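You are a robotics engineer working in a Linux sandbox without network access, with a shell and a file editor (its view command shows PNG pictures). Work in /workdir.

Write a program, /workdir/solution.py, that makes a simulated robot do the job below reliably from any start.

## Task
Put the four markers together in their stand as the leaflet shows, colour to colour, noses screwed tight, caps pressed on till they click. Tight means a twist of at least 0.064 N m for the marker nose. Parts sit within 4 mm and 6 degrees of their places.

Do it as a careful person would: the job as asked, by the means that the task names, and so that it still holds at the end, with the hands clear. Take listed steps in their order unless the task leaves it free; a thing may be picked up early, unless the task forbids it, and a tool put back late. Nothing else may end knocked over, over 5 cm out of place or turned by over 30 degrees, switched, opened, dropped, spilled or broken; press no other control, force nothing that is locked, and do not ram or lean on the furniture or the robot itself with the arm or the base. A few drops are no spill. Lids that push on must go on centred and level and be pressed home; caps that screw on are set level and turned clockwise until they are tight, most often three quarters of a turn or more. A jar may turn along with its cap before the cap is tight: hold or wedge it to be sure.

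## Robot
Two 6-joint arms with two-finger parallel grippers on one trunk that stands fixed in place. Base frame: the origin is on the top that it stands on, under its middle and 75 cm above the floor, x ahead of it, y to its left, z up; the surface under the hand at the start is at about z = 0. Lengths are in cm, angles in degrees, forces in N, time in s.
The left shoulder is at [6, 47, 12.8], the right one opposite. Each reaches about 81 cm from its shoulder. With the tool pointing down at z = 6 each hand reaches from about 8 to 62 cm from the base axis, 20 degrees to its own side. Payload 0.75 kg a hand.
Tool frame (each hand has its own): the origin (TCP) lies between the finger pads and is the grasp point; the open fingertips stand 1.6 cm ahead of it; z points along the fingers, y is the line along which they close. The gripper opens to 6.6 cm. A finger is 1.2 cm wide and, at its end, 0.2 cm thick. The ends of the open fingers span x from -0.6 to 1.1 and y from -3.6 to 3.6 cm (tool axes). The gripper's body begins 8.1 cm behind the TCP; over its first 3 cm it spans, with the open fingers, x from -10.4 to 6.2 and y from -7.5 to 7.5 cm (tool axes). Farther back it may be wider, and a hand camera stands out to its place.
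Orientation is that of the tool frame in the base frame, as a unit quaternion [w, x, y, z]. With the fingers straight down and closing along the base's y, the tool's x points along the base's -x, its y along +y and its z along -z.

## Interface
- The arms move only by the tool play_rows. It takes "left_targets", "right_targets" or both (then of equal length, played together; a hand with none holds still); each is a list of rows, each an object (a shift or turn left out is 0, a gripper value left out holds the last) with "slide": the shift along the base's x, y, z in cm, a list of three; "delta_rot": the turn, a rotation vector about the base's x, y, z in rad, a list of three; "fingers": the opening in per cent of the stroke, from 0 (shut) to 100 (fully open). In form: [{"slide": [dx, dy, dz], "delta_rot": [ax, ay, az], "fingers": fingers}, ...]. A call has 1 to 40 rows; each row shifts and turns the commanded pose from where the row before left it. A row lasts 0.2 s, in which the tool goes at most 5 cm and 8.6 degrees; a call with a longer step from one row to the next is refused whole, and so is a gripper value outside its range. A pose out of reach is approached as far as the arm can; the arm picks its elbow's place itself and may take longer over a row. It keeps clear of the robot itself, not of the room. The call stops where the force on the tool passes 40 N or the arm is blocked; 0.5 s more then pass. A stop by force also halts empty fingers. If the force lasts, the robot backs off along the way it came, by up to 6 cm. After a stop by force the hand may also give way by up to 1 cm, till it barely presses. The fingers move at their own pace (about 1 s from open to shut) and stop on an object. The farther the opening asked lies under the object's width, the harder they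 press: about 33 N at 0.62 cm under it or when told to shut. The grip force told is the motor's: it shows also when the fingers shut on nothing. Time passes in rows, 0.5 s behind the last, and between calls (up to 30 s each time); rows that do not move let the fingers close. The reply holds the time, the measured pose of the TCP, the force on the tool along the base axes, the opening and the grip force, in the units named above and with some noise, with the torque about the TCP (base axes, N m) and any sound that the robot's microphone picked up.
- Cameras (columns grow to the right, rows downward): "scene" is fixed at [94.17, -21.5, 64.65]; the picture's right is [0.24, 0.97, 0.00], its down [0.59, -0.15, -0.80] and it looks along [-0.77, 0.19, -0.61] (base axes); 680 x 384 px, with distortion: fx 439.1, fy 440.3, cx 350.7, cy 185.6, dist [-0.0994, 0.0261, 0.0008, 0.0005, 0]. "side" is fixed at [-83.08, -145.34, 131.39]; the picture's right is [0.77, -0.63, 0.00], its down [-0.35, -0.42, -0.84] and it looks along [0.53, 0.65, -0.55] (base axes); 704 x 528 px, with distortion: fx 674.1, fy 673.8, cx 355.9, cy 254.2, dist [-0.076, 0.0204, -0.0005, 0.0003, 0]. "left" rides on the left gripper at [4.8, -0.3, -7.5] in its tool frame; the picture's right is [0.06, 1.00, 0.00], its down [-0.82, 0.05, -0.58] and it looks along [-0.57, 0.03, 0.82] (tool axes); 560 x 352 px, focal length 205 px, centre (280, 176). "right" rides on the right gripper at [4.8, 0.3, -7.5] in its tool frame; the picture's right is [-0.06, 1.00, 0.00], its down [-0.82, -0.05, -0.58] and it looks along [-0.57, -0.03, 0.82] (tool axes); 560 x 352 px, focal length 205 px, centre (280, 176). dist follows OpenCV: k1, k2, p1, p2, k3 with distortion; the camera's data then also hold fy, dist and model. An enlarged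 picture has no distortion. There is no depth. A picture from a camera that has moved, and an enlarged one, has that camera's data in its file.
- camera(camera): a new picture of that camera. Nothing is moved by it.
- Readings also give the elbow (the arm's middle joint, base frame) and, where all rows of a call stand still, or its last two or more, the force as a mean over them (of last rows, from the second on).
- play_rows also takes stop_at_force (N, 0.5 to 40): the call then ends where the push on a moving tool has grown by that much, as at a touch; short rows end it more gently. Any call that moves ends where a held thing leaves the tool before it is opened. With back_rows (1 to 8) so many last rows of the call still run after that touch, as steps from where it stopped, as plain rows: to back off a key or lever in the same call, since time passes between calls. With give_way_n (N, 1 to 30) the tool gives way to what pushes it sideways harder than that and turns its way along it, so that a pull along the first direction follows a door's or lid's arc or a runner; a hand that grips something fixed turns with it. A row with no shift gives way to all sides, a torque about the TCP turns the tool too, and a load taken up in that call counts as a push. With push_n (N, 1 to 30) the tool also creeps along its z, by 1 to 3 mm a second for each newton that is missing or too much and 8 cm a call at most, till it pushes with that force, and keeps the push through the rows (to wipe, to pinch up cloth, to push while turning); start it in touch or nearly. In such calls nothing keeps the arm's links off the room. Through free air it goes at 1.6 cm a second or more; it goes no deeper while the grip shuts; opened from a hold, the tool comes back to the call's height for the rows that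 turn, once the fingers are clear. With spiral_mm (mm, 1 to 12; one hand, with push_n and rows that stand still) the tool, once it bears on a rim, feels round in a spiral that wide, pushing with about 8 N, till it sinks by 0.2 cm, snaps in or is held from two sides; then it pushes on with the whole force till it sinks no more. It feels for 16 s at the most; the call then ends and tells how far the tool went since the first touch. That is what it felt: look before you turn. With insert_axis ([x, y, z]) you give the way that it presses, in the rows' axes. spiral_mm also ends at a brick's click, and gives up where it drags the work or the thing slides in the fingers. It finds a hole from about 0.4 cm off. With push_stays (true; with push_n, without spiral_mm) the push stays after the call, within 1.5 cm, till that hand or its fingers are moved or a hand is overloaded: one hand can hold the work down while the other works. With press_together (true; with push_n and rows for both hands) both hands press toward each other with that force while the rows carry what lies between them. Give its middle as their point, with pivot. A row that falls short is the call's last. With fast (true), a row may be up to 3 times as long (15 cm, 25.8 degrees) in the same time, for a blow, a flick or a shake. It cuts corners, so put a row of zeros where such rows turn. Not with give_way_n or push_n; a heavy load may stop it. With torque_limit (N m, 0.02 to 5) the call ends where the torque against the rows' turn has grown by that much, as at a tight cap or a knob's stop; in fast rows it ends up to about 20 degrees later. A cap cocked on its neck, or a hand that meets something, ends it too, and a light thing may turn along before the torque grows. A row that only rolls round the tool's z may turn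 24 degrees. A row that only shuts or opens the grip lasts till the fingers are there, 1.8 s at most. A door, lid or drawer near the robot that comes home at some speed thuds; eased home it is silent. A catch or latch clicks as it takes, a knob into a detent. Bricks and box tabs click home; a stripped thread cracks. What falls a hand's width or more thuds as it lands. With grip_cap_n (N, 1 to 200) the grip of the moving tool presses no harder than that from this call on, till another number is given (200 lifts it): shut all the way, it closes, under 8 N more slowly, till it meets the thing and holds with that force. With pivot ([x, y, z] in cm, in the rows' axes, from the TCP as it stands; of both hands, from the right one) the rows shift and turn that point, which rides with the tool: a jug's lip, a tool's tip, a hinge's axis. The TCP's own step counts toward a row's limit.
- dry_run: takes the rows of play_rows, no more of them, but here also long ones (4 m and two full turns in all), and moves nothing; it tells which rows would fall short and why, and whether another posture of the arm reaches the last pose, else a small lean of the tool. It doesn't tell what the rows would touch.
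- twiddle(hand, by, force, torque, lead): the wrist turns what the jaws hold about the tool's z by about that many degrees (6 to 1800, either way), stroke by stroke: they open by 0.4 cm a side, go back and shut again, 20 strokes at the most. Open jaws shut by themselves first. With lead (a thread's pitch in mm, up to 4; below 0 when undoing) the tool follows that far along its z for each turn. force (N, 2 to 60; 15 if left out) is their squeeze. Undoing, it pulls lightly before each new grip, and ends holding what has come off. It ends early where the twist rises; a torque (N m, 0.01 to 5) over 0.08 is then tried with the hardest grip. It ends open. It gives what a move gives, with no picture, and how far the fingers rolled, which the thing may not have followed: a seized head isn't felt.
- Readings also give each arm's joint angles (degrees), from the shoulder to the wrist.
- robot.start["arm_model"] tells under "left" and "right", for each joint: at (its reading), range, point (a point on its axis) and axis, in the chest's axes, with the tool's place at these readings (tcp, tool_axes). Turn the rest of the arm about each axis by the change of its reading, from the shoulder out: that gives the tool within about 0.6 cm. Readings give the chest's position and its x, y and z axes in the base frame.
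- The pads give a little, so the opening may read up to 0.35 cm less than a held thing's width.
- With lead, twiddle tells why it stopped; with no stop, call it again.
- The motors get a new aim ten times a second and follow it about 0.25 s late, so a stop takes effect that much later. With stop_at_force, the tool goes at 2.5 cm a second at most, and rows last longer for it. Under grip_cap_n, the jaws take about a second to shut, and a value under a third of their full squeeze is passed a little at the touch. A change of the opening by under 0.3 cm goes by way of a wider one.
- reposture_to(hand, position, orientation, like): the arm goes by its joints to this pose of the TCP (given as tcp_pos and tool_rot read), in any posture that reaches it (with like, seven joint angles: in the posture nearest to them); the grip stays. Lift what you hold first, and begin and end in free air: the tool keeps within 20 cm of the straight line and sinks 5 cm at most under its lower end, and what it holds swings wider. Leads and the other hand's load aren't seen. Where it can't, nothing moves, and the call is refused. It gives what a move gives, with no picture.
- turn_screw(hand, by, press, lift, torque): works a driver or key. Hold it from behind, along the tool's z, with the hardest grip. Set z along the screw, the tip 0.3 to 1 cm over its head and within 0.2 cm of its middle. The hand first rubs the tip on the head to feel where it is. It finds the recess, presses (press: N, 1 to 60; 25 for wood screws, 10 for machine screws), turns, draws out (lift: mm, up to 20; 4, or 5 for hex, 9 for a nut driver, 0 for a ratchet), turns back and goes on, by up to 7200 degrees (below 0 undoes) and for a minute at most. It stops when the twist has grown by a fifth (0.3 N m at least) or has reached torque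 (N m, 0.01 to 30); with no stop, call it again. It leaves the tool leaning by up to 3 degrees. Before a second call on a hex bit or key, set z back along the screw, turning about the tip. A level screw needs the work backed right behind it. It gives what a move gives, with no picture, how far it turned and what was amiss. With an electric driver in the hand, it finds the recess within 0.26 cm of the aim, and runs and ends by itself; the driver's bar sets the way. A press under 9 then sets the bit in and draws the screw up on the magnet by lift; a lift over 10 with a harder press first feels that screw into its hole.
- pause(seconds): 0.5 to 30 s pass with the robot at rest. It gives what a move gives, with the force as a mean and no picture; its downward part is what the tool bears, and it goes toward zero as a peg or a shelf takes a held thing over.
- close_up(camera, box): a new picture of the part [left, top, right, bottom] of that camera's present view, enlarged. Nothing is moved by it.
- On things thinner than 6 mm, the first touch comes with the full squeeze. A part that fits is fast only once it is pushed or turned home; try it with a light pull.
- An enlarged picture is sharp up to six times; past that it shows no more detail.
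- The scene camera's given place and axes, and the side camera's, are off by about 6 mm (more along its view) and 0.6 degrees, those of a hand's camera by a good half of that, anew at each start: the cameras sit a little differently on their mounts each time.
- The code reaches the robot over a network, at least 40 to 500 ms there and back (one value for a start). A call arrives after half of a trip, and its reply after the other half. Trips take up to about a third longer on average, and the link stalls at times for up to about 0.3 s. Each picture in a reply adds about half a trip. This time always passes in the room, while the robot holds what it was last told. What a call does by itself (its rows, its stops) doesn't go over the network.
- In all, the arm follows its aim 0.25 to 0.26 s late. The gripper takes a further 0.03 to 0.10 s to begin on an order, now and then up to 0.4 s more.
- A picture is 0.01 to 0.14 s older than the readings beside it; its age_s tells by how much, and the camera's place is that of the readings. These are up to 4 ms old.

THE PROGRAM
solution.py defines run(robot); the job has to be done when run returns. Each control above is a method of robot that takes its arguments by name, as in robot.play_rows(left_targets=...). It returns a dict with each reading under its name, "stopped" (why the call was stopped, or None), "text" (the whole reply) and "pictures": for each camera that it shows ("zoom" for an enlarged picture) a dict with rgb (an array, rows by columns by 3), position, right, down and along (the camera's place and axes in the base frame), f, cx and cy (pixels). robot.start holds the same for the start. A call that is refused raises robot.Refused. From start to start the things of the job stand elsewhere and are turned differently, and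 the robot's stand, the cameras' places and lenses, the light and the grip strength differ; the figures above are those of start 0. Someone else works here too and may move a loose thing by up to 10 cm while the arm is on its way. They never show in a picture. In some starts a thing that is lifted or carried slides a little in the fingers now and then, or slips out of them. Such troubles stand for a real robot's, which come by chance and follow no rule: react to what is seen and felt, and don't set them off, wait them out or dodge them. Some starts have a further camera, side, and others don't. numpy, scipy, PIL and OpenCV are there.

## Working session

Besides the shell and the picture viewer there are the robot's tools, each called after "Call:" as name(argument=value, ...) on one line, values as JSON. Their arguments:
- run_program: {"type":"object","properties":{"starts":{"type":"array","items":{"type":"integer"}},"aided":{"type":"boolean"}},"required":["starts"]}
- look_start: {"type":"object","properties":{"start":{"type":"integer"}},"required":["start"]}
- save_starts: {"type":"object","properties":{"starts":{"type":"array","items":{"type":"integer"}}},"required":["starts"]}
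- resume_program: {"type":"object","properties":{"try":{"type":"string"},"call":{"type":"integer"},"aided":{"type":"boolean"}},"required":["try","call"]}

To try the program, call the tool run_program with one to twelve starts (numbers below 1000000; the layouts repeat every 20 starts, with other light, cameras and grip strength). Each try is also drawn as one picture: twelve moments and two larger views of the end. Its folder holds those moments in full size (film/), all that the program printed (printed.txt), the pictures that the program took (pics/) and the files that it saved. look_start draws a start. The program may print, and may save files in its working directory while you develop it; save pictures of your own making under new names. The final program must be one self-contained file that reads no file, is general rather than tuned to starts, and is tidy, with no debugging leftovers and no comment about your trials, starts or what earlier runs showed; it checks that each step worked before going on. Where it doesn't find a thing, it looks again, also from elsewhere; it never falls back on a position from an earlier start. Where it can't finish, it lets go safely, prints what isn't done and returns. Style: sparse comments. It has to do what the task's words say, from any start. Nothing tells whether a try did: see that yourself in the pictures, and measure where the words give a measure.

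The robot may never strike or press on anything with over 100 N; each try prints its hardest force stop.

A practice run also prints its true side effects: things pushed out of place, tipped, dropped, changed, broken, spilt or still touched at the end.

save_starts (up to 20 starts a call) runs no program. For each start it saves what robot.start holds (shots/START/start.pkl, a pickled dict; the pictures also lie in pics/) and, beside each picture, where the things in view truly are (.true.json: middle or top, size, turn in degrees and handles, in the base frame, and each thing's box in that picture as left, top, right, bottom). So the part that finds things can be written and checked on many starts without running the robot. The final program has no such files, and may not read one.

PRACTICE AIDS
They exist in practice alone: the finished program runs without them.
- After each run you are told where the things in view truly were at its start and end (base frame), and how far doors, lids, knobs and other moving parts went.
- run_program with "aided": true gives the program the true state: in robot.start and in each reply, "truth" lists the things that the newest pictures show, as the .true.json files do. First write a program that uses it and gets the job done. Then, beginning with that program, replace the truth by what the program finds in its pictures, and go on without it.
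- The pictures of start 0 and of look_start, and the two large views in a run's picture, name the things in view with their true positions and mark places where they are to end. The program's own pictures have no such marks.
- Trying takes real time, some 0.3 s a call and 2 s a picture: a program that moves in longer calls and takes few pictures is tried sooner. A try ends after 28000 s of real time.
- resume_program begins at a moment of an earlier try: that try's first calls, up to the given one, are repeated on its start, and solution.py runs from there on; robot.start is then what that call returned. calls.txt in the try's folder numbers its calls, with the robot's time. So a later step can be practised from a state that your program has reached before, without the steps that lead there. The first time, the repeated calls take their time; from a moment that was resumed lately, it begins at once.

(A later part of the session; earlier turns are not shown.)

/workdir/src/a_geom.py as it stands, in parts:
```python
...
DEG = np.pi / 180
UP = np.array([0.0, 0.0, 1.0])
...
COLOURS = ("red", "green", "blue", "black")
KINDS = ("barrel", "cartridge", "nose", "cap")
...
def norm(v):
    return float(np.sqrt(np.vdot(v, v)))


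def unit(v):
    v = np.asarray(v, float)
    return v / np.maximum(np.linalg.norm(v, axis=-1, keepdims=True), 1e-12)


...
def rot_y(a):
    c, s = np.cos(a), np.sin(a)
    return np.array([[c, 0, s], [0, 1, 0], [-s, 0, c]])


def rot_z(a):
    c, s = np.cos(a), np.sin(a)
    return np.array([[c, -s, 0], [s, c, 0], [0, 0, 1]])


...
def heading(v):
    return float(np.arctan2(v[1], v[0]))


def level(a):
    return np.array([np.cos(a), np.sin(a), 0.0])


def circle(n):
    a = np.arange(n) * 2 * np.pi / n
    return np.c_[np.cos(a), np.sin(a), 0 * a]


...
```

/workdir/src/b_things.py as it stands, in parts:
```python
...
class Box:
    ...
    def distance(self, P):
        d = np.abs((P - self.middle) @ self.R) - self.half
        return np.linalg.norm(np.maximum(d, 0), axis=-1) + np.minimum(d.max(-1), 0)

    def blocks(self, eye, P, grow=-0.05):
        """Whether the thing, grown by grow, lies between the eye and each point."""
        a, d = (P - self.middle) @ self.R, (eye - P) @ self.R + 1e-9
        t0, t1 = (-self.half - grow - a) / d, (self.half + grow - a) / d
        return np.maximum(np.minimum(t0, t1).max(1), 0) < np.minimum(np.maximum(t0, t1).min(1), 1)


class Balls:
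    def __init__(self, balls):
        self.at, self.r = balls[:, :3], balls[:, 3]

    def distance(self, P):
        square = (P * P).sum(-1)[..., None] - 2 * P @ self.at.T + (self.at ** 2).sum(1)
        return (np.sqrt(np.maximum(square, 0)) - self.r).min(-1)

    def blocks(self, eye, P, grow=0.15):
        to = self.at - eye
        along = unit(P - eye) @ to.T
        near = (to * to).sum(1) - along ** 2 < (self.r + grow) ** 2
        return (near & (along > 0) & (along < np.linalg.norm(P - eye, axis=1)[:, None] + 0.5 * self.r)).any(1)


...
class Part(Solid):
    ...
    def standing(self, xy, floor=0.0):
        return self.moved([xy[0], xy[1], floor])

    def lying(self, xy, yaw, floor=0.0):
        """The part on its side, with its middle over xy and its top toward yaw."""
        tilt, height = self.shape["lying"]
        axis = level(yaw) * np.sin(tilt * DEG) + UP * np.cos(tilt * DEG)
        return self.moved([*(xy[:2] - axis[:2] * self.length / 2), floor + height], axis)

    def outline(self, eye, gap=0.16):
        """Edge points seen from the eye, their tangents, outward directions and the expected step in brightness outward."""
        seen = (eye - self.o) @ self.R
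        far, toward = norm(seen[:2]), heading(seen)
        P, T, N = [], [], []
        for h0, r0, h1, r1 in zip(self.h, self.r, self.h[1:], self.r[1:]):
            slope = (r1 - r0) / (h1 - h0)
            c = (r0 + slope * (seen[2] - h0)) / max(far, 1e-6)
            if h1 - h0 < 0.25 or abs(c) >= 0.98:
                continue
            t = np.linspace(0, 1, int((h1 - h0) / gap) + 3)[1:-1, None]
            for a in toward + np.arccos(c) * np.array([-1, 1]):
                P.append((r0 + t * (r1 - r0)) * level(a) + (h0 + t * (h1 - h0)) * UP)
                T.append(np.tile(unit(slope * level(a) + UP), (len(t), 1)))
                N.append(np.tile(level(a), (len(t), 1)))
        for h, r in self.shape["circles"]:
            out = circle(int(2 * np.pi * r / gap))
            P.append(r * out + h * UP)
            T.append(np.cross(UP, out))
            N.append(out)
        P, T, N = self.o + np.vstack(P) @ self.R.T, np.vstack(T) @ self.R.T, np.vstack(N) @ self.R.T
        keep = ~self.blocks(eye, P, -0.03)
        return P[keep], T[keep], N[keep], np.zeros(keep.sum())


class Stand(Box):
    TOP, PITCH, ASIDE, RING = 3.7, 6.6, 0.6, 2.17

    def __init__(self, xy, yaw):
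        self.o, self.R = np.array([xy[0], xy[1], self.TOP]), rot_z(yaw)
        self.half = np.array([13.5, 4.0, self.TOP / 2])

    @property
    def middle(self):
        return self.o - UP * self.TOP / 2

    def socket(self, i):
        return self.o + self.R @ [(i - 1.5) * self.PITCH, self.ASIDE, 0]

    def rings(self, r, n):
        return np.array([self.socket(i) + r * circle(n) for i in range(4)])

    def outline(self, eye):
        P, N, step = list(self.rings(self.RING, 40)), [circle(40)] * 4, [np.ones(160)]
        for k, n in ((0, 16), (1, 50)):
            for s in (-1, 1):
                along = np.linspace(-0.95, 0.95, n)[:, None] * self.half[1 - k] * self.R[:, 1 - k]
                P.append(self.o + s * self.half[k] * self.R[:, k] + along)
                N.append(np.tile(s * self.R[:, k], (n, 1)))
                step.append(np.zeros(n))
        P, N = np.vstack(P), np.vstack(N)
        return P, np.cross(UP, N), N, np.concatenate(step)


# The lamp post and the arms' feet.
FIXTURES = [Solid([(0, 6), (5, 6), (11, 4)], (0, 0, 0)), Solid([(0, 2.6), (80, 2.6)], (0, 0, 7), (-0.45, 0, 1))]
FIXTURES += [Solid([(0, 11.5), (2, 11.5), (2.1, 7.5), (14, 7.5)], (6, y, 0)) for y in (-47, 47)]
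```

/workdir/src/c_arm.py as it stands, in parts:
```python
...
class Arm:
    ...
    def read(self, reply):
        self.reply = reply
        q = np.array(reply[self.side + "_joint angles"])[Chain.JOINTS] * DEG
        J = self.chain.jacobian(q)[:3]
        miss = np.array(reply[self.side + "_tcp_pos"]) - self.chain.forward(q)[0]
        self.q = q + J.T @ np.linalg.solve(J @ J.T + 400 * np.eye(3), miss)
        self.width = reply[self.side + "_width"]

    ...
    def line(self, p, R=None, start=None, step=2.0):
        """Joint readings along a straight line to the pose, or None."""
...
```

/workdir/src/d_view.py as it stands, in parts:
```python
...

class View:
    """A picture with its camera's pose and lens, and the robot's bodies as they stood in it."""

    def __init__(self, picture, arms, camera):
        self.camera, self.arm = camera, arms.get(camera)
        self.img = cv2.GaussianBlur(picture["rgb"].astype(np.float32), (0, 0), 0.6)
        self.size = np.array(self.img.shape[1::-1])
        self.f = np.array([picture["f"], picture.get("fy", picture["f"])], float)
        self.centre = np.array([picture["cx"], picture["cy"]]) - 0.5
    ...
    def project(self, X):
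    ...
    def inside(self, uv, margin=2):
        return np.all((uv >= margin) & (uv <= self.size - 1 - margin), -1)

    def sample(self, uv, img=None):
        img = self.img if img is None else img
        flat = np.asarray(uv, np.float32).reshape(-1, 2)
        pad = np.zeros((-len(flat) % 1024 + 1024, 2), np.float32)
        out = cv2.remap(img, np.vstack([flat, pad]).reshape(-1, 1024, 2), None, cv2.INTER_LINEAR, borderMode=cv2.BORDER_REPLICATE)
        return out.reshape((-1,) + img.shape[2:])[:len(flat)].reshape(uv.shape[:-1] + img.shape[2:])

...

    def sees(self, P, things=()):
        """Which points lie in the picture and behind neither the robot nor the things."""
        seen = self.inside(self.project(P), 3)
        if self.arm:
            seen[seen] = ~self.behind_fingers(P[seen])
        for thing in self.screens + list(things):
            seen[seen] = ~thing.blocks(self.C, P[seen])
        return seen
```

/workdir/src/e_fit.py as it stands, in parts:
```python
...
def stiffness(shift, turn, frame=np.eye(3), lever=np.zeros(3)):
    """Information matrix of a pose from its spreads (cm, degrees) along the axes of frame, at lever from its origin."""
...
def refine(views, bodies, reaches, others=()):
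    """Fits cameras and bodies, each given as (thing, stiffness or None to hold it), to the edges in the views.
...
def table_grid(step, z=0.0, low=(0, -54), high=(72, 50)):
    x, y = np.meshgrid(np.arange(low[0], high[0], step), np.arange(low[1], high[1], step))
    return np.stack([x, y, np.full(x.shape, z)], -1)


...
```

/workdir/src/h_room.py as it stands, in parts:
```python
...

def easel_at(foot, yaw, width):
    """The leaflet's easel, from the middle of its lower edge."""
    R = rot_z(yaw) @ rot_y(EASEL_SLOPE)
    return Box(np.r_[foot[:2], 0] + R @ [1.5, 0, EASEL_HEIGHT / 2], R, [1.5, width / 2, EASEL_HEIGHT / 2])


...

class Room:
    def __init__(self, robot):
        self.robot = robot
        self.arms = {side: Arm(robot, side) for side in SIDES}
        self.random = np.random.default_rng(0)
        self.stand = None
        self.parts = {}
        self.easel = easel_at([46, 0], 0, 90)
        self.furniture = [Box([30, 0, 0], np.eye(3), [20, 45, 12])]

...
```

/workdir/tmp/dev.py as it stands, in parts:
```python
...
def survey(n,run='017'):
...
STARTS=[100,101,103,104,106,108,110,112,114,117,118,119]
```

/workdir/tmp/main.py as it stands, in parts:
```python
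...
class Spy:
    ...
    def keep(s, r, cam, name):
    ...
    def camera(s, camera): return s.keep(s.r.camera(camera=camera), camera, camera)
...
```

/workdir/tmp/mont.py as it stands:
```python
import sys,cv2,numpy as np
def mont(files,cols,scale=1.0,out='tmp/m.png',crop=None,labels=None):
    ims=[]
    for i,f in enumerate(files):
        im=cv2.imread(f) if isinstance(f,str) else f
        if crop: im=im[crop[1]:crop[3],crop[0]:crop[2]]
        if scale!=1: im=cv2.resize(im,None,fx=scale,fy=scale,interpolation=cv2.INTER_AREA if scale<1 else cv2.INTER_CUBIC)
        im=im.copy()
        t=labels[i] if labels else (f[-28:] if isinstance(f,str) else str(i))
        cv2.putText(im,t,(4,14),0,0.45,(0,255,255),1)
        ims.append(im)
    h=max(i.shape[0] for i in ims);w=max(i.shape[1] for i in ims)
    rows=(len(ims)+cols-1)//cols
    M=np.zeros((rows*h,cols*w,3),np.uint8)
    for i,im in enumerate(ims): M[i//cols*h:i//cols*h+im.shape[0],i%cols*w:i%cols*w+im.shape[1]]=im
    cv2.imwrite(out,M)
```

```bash
cd /workdir && python3 - <<'E'
import re
s=open('src/b_things.py').read()
s=s.replace('''class Balls:''','''class Balls:''',1)
s=s.replace('''        return P[keep], T[keep], N[keep], np.zeros(keep.sum())


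class Stand''','''        return P[keep], T[keep], N[keep], np.zeros(keep.sum())

    def skin(self, gap):
        """Patches of the coloured surface in the part's own axes: their middles, and their normals times their areas."""
        h, r = np.r_[0, self.h, self.length], np.r_[0, self.r, 0]
        P, A = [], []
        for h0, r0, h1, r1 in zip(h, r, h[1:], r[1:]):
            n = int(np.hypot(h1 - h0, r1 - r0) / gap + 0.7)
            for t in (np.arange(n) + 0.5) / max(n, 1):
                height, radius = h0 + t * (h1 - h0), r0 + t * (r1 - r0)
                if not any(low < height <= high for low, high in self.shape["white"]):
                    out = circle(int(2 * np.pi * radius / gap) + 3) @ rot_z(2.4 * len(P))
                    P.append(radius * out + height * UP)
                    A.append(((h1 - h0) * out - (r1 - r0) * UP) * 2 * np.pi * radius / (n * len(out)))
        return np.vstack(P), np.vstack(A)

    def hull(self, grow=0.0):
        return self.o + np.vstack([(r + grow) * circle(12) + (h + grow * np.sign(h - 1)) * UP
                                   for h, r in zip(self.h, self.r)]) @ self.R.T


def rectangle(middle, R, half, gap=0.5):
    """Points on the rim of a rectangle in the xy plane of R, and the outward directions there."""
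    P, N = [], []
    for k, s in itertools.product((0, 1), (-1, 1)):
        along = np.linspace(-0.95, 0.95, int(2 * half[1 - k] / gap))[:, None] * half[1 - k] * R[:, 1 - k]
        P.append(middle + s * half[k] * R[:, k] + along)
        N.append(np.tile(s * R[:, k], (len(along), 1)))
    return np.vstack(P), np.vstack(N)


class Easel(Box):
    """The leaflet, an A3 sheet that leans back; o is the middle of its lower edge."""

    def __init__(self, xy, yaw, width=42.0):
        self.o, self.R = np.array([xy[0], xy[1], 0.7]), rot_z(yaw) @ rot_y(-62 * DEG)
        self.half = np.array([15.3, width / 2, 1.0])

    @property
    def middle(self):
        return self.o + self.R @ [14.4, 0, -1]

    def outline(self, eye):
        P, N = rectangle(self.o + 14.85 * self.R[:, 0], self.R, (14.85, 21))
        return P, np.cross(self.R[:, 2], N), N, -np.ones(len(P))


class Board(Box):
    """A wooden plate with two rails on it (the rack) or eight pegs."""
    TOP, SIZE = 0.8, (24.0, 14.0)

    def __init__(self, xy, yaw, rails):
        super().__init__([xy[0], xy[1], 0], rot_z(yaw), [self.SIZE[0] / 2, self.SIZE[1] / 2, self.TOP])
        if rails:
            self.fittings = [Box(self.middle + self.R @ [0, y, 0], self.R, [11, 2, 2.8]) for y in (-3.5, 3.5)]
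        else:
            pegs = np.array(list(itertools.product((-8.7, -2.9, 2.9, 8.7), (-3.5, 3.5), [1.0])))
            self.fittings = [Balls(np.c_[self.middle + pegs @ self.R.T, np.full(8, 0.75)])]


class Stand''')
old=s[s.index('        P, N, step = list(self.rings(self.RING, 40))'):s.index('# The lamp post')]
s=s.replace(old,'''        rim, out = rectangle(self.o, self.R, self.half)
        P, N = np.vstack([*self.rings(self.RING, 40), rim]), np.vstack([circle(40)] * 4 + [out])
        return P, np.cross(UP, N), N, np.r_[np.ones(160), np.zeros(len(rim))]


''')
open('src/b_things.py','w').write(s)

s=open('src/d_view.py').read()
s+='''
    def tints(self, table):
        """How surely each pixel shows each of the COLOURS, given the table's colour in this camera."""
        img = self.img / np.float32(table)
        top = img.max(-1)
        second = img.sum(-1) - top - img.min(-1)
        colour = np.clip(((top - second) / (top + 0.1) - 0.14) / 0.16, 0, 1)
        black = np.clip((0.58 - top) / 0.25, 0, 1) * (1 - colour)
        return np.dstack([colour[..., None] * (img == top[..., None]), black])

    def cover(self, P):
        """The pixels inside the hull of the points."""
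        mask = np.zeros(self.img.shape[:2], np.uint8)
        if np.all((P - self.C) @ self.R[:, 2] > 1):
            cv2.fillConvexPoly(mask, cv2.convexHull(np.round(self.project(P)).astype(np.int32)), 1)
        return mask > 0
'''
open('src/d_view.py','w').write(s)
E
cat > src/f_find.py <<'E'


# ---------------------------------------------------------------- finding things by their colours

STEP = 0.4


def mosaic(views, tables, z, things):
    """The table from above: the median over the views, relative to the table's own colour."""
    grid = table_grid(STEP, z)
    P = grid.reshape(-1, 3)
    layers = np.full((len(views), len(P), 3), np.inf, np.float32)
    for layer, view in zip(layers, views):
        seen = view.sees(P, things)
        layer[seen] = view.sample(view.project(P[seen])) / tables[view.camera]
    layers.sort(0)
    n, i = np.isfinite(layers[..., 0]).sum(0), np.arange(len(P))
    median = (layers[np.maximum(n - 1, 0) // 2, i] + layers[np.minimum(n // 2, len(views) - 1), i]) / 2
    return grid, np.where(n[:, None] > 0, median, np.float32(1)).reshape(grid.shape)


def find_rectangle(grid, image, size, yaws, open_side=False):
    """Contrast, middle and yaw of the rectangle that is brightest against its surroundings."""
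    n = int((np.hypot(*size) / 2 + 2.5) / STEP)
    cells = np.dstack(np.meshgrid(np.arange(-n, n + 1), np.arange(-n, n + 1))) * STEP
    best = -np.inf, None, None
    for yaw in yaws:
        local = cells @ rot_z(yaw)[:2, :2]
        out = (np.abs(local) - np.array(size) / 2).max(-1)
        inner = np.clip(0.5 - out / STEP, 0, 1)
        frame = (1 - inner) * (out < 1.5) * ((local[..., 0] < size[0] / 2) | (not open_side))
        inner *= out > -3
        response = cv2.filter2D(image, -1, np.float32(inner / inner.sum() - frame / frame.sum()), borderType=cv2.BORDER_REPLICATE)
        if response.max() > best[0]:
            best = response.max(), grid.reshape(-1, 3)[response.argmax()], yaw
    return best


def find_easel(grid, top, views, things):
    pale = np.clip(np.log(top.min(-1) + 0.01), 0, 0.3)
    contrast, at, yaw = find_rectangle(grid, pale, (3, 42), np.arange(-50, 51, 1.5) * DEG, open_side=True)
    easel = Easel(at - 1.5 * level(yaw), yaw)
    share = refine([(v, None) for v in views], [(easel, stiffness([1, 1, 1e-3], [1e-3, 1e-3, 2]))], (10, 7, 5, 3, 3), things)[0][0]
    return easel if contrast > 0.05 and share > 0.3 else None


def find_boards(grid, top):
    """The rack, which is the darker of the two, and the peg board."""
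    wood = np.clip((np.log((top[..., 1] + 0.05) / (top[..., 2] + 0.05)) - 0.05) / 0.1, 0, 1)
    wood *= (top[..., 0] > top[..., 1]) & (top[..., 2] > 0.4)
    found = []
    for _ in range(2):
        contrast, at, yaw = find_rectangle(grid, wood, Board.SIZE, np.arange(-90, 90, 2) * DEG)
        if contrast > 0.3:
            on = Board(at, yaw, False).distance(grid) < 0.3
            found.append((np.median(top[on]), at, yaw))
            wood[on] = 0
    found.sort(key=lambda board: board[0])
    return [Board(at, yaw, rails=k < len(found) - 1 or shade < 0.9) for k, (shade, at, yaw) in enumerate(found)]


def find_backdrop(grid, top):
    """For each of the COLOURS, where the table's surroundings are of that colour themselves."""
    wide = cv2.morphologyEx(np.uint8(tints(top) > 0.15), cv2.MORPH_OPEN, np.ones((13, 13), np.uint8))
    return cv2.dilate(wide, np.ones((9, 9), np.uint8))


class Votes:
    """For each pixel of a view, how much it speaks for or against a part of one colour being there."""

    def __init__(self, view, colour, table, things=(), backdrop=None):
        self.view = view
        tint = tints(view.img / np.float32(table))
        k = COLOURS.index(colour)
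        rays = view.rays(np.dstack(np.meshgrid(*(np.arange(1.5, n, 4) for n in view.size))))
        Q = view.C + rays.reshape(-1, 3) * (view.C[2] / np.maximum(-rays[..., 2:], 0.05)).reshape(-1, 1)
        stands = [thing for thing in things if isinstance(thing, Stand)]
        free = view.sees(Q, [thing for thing in things if thing not in stands and not isinstance(thing, Part)], margin=0)
        bare, plain = free.copy(), free.copy()
        for stand in stands:
            bare &= ~stand.blocks(view.C, Q)
        if backdrop is not None:
            cell = np.round((Q[:, :2] - table_grid(STEP)[0, 0, :2]) / STEP).astype(int)
            on = np.all((cell >= 0) & (cell < backdrop.shape[1::-1]), 1) & (Q[:, 2] < 0.1)
            plain[on] &= backdrop[cell[on, 1], cell[on, 0], k] == 0
            plain &= on

        def full(mask):
            mask = cv2.resize(np.uint8(mask.reshape(rays.shape[:2])), None, fx=4, fy=4, interpolation=cv2.INTER_NEAREST)
            return cv2.erode(mask, np.ones((5, 5), np.uint8))[:view.size[1], :view.size[0]]

        self.map = tint[..., k] * full(plain) - (1 - tint.max(-1)) * full(bare)
        for stand in stands:
            for ring in stand.rings(Stand.RING + 0.4, 16):
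                self.map[view.cover(ring)] = 0
        for part in things:
            if isinstance(part, Part):
                self.explain(part, colour)

    def explain(self, part, colour):
        """A known part hides what is behind it, and its own colour speaks for no other."""
        cover = self.view.cover(part.hull(0.25))
        if part.colour == colour:
            self.map[cover] = np.minimum(self.map[cover], 0)
        else:
            self.map[cover] = np.maximum(self.map[cover], 0)

    def at(self, P):
        uv = self.view.project(P)
        return self.view.sample(uv, self.map) * self.view.inside(uv, 0)


def tally(votes, poses, gap=0.6):
    """For poses of one kind of part: the votes over its outline in each view (in cm2), and their absolute sum."""
    P, A = poses[0].skin(gap)
    o, R = np.array([p.o for p in poses]), np.array([p.R.T for p in poses])
    P, A = o[:, None] + P @ R, A @ R
    net, cast = np.zeros((2, len(votes), len(poses)))
    for k, vote in enumerate(votes):
        area = np.maximum(np.einsum("pni,pi->pn", A, unit(vote.view.C - P.mean(1))), 0)
        value = vote.at(P)
        net[k], cast[k] = (area * value).sum(1), (area * np.abs(value)).sum(1)
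    return net, cast


def place_part(votes, part, spot, floor, lying):
    """The best of the part's resting poses about the spot: its score, its purity and the pose."""
    def pose(x, y, yaw):
        xy = np.array([x, y])
        return part.lying(xy, yaw, floor(xy)) if lying else part.standing(xy, floor(xy))

    def best(options):
        net, cast = tally(votes, [pose(*option) for option in options], 0.5)
        k = net.sum(0).argmax()
        return options[k], net[:, k], cast[:, k]

    yaws = np.arange(0, 360, 20) * DEG if lying else [0]
    along = np.arange(-0.3, 0.31, 0.15) * part.length if lying else [0]
    x = best([np.r_[spot[:2] + t * level(yaw)[:2], yaw] for yaw in yaws for t in along])[0]
    for step in (0.5, 0.5, 0.25, 0.25, 0.12):
        turns = np.array([-1, 0, 1]) * step * 2 / part.length if lying else [0]
        x, net, cast = best([x + d for d in itertools.product((-step, 0, step), (-step, 0, step), turns)])
    return net.sum() - 0.5 * net.max(), net.sum() / max(cast.sum(), 1e-6), pose(*x)


def find_parts(votes, wanted, floor):
    """Poses for the wanted parts, all of one colour, as far as the votes show them."""
    found = []
    spots = []
    for z in (1.6, 6.5):
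        grid = table_grid(STEP, z)
        total = cv2.GaussianBlur(sum(vote.at(grid) for vote in votes).astype(np.float32), (0, 0), 1.0)
        peaks = (total >= cv2.dilate(total, np.ones((7, 7), np.uint8))) & (total > 0.7)
        spots += list(grid[peaks][np.argsort(-total[peaks])[:6]])

    def options(part, spot):
        near = [vote for vote in votes if vote.view.inside(vote.view.project(spot), -20)]
        if spot[2] > 4:
            return [place_part(near, part, spot, floor, False)] if part.length > 7 else []
        return [place_part(near, part, spot, floor, lying) for lying in (True, False)[:1 + (part.length < 7)]]

    queue = [(*option, spot) for part in wanted for spot in spots for option in options(part, spot)]
    while queue:
        queue.sort(key=lambda option: option[0])
        score, purity, part, spot = queue.pop()
        net, cast = tally(votes, [part], 0.5)
        now = net.sum() - 0.5 * net.max()
        if now < 0.9 * score - 0.1:
            queue.append((now, net.sum() / max(cast.sum(), 1e-6), part, spot))
        elif score > 3 and purity > 0.3:
            found.append((part, score, purity))
            queue = [option for option in queue if option[2].kind != part.kind]
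            for vote in votes:
                vote.explain(part, part.colour)
    return found
E
python3 - <<'E'
s=open('/workdir/src/d_view.py').read()
a=s.index('    def tints(self, table)');b=s.index('    def cover(')
s=s[:a]+s[b:]
s=s.replace('''    def sees(self, P, things=()):''','''    def sees(self, P, things=(), margin=3):''').replace("self.inside(self.project(P), 3)","self.inside(self.project(P), margin)")
s=s.replace('''class View:''','''def tints(img):
    """How surely each pixel shows each of the COLOURS, in a picture divided by the table's colour."""
    top = np.maximum(np.maximum(img[..., 0], img[..., 1]), img[..., 2])
    low = np.minimum(np.minimum(img[..., 0], img[..., 1]), img[..., 2])
    second = img[..., 0] + img[..., 1] + img[..., 2] - top - low
    colour = np.clip(((top - second) / (top + 0.1) - 0.14) / 0.16, 0, 1)
    black = np.clip((0.58 - top) / 0.25, 0, 1) * (1 - colour)
    return np.dstack([colour[..., None] * (img == top[..., None]), black])


class View:''')
open('/workdir/src/d_view.py','w').write(s)
s=open('/workdir/src/h_room.py').read()
a=s.index('def easel_at');b=s.index('class Room')
s=s[:a]+s[b:]
s=s.replace("easel_at([46, 0], 0, 90)","Easel([45, 0], 0, 90)")
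open('/workdir/src/h_room.py','w').write(s)
E
cat > tmp/p1.py <<'E'
from dev import *
NAME={'marker barrel':'barrel','ink cartridge':'cartridge','marker nose':'nose','nib cap':'cap'}
M=[]
for n in [int(a) for a in sys.argv[1:]] or STARTS:
    j,V=survey(n);st=j.stand;t0=time.process_time()
    for v in V[:2]: refine([(v,stiffness(.8,.8))],[(st,None)],(6,4,3,2,2),FIXTURES)
    V=V[:1]+V[2:]
    G=table_grid(2,0,(10,-38),(44,14)).reshape(-1,3)
    tables={cam:np.median(np.vstack([v.sample(v.project(G[v.sees(G,FIXTURES+[st])])) for v in V if v.camera==cam]),0) for cam in('scene','left','right')}
    grid,top=mosaic(V,tables,.8,FIXTURES+[st]);t1=time.process_time()
    ea=find_easel(grid,top,V,FIXTURES+[st]);B=find_boards(grid,top);bd=find_backdrop(grid,top);t2=time.process_time()
    floor=lambda xy:.8*any(b.distance(np.r_[xy,0])<0 for b in B)
    F=[]
    for c in COLOURS:
        votes=[Votes(v,c,tables[v.camera],FIXTURES+[st,ea],bd) for v in V]
        F+=find_parts(votes,[Part(k,c) for k in KINDS],floor)
    t=[t for t in j.truth if 'stand' in t['name']][0];sh=np.r_[st.o[:2]-t['centre'][:2],0]
    print(n,len(F),'easel',ea.o,heading(ea.R[:,0])/DEG,[(b.middle[:2],len(b.fittings)) for b in B],'cpu %.1f %.1f %.1f'%(t1-t0,t2-t1,time.process_time()-t2))
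    E=[]
    for p,sc,pu in F:
        t=min([t for t in j.truth if NAME.get(t['name'])==p.kind],key=lambda t:norm(p.middle-t['centre']-sh));e=p.middle-t['centre']-sh
        if str(p)=='green cap': print('    ',p,p.middle,p.axis,'%.0f %.2f'%(sc,pu));continue
        E.append((norm(e),sc,pu))
        if norm(e)>.45 or t['tilt'] or not p.upright: print('    ',p,e,p.axis,heading(p.axis)/DEG,t['yaw'],t['tilt'],'%.0f %.2f'%(sc,pu))
    E=np.array(E);print('    med',np.median(E,0),'min',E.min(0))
    im=np.clip(top[...,::-1]*130,0,255).astype(np.uint8);im[bd.any(-1)]//=2;im=cv2.resize(im,None,fx=2,fy=2)
    px=lambda P:((np.atleast_2d(P)[:,:2]-grid[0,0,:2])/STEP*2+.5).round().astype(int)
    for b in B:
        for u in px(rectangle(b.middle,b.R,b.half)[0]): cv2.circle(im,tuple(u.tolist()),0,(0,0,255))
    for u in px(ea.outline(0)[0]): cv2.circle(im,tuple(u.tolist()),0,(0,0,255))
    for p,_,_ in F: cv2.line(im,*[tuple(u.tolist()) for u in px(p.at(np.array([0,p.length])))],(0,255,255),2)
    M.append(im[::-1])
mont(M,6,.85,'m.png')
E
cd tmp && python3 p1.py 101 104
```

```text
Still running in the background as job /tmp/bash_jobs.1000/767a37f1ffec (pid 3732).
```

```bash
cat /tmp/bash_jobs.1000/767a37f1ffec/stdout /tmp/bash_jobs.1000/767a37f1ffec/stderr; top -bn1 | head -12; kill -- -$(cat /tmp/bash_jobs.1000/767a37f1ffec/pid)
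```

```text
top - 21:41:30 up  3:03,  0 users,  load average: 1.00, 0.93, 0.69
Tasks: 74 total, 2 running, 72 sleep, 0 d-sleep, 0 stopped, 0 zombie
%Cpu(s): 48.9 us,  4.3 sy,  0.0 ni, 40.4 id,  2.1 wa,  0.0 hi,  0.0 si,  4.3 st 
MiB Mem :   3987.3 total,   3583.8 free,    443.4 used,    168.1 buff/cache     
MiB Swap:      0.0 total,      0.0 free,      0.0 used.   3543.9 avail Mem 

  PID USER      PR  NI    VIRT    RES    SHR S  %CPU  %MEM     TIME+ COMMAND
 3738 agent     20   0  490292 144784  42180 R  95.9   3.5   9:58.24 python3.13
  440 root      20   0   31676  26048   5632 S   4.8   0.6   1:48.72 python3.13
 3756 agent     20   0    8484   5532   3276 R   4.8   0.1   0:00.02 top
    1 root      10 -10   67624  13404  10048 S   0.0   0.3   0:52.99 process_a+
    2 root      20   0       0      0      0 S   0.0   0.0   0:00.00 kthreadd
```

```bash
cd /workdir && python3 - <<'E'
s=open('src/f_find.py').read()
s=s.replace('''        score, purity, part, spot = queue.pop()
        net, cast''','''        score, purity, part, spot = queue.pop()
        if score < 3:
            break
        net, cast''').replace("elif score > 3 and purity > 0.3:","elif purity > 0.3:")
open('src/f_find.py','w').write(s)
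E
cd tmp && timeout 200 python3 p1.py 101 104
```

```text
101 11 easel [50.84 -2.14  0.7 ] 6.542736404684768 [(array([33.2, 20.8]), 2), (array([ 33.6, -26. ]), 1)] cpu 3.8 3.3 35.9
     green cap [ 19.22 -10.52   2.  ] [0. 0. 1.] 41 0.75
     black nose [ 0.19  0.14 -0.03] [ 0.05 -0.95 -0.31] -87.25746540499041 42.0 108 23 0.66
     black cartridge [  1.2  -11.7   -5.45] [ 0.9  -0.43  0.  ] -25.405262218215316 -90.0 0 19 0.90
     black barrel [ -7.34 -15.09  -4.46] [-0.91  0.42  0.  ] 155.07783671396902 -90.0 0 6 0.82
    med [ 0.13 33.23  0.84] min [0.05 5.9  0.41]Traceback (most recent call last):
  File "/workdir/tmp/p1.py", line 15, in <module>
    votes=[Votes(v,c,tables[v.camera],FIXTURES+[st,ea],bd) for v in V]
           ~~~~~^^^^^^^^^^^^^^^^^^^^^^^^^^^^^^^^^^^^^^^^^^
  File "/workdir/src/f_find.py", line 92, in __init__
    self.map = tint[..., k] * full(plain) - (1 - tint.max(-1)) * full(bare)
               ~~~~~~~~~~~~~^~~~~~~~~~~~~
ValueError: operands could not be broadcast together with shapes (385,680) (384,680) 
```

```bash
cd /workdir && sed -i 's/np.arange(1.5, n, 4) for n in view.size/np.arange(1.5, n + 2, 4) for n in view.size/' src/f_find.py && cd tmp && cat > p2.py <<'E'
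from dev import *
n=int(sys.argv[1]);c=sys.argv[2]
j,V=survey(n);st=j.stand;t0=time.process_time()
for v in V[:2]: refine([(v,stiffness(.8,.8))],[(st,None)],(6,4,3,2,2),FIXTURES)
V=V[:1]+V[2:]
G=table_grid(2,0,(10,-38),(44,14)).reshape(-1,3)
tables={cam:np.median(np.vstack([v.sample(v.project(G[v.sees(G,FIXTURES+[st])])) for v in V if v.camera==cam]),0) for cam in('scene','left','right')}
grid,top=mosaic(V,tables,.8,FIXTURES+[st])
ea=find_easel(grid,top,V,FIXTURES+[st]);bd=find_backdrop(grid,top)
votes=[Votes(v,c,tables[v.camera],FIXTURES+[st,ea],bd) for v in V]
mont([np.dstack([np.clip(128+120*v.map,0,255).astype(np.uint8)]*3) for v in votes],4,.7,'m.png')
E
timeout 100 python3 p2.py 101 black
```

```text
(no output)
```

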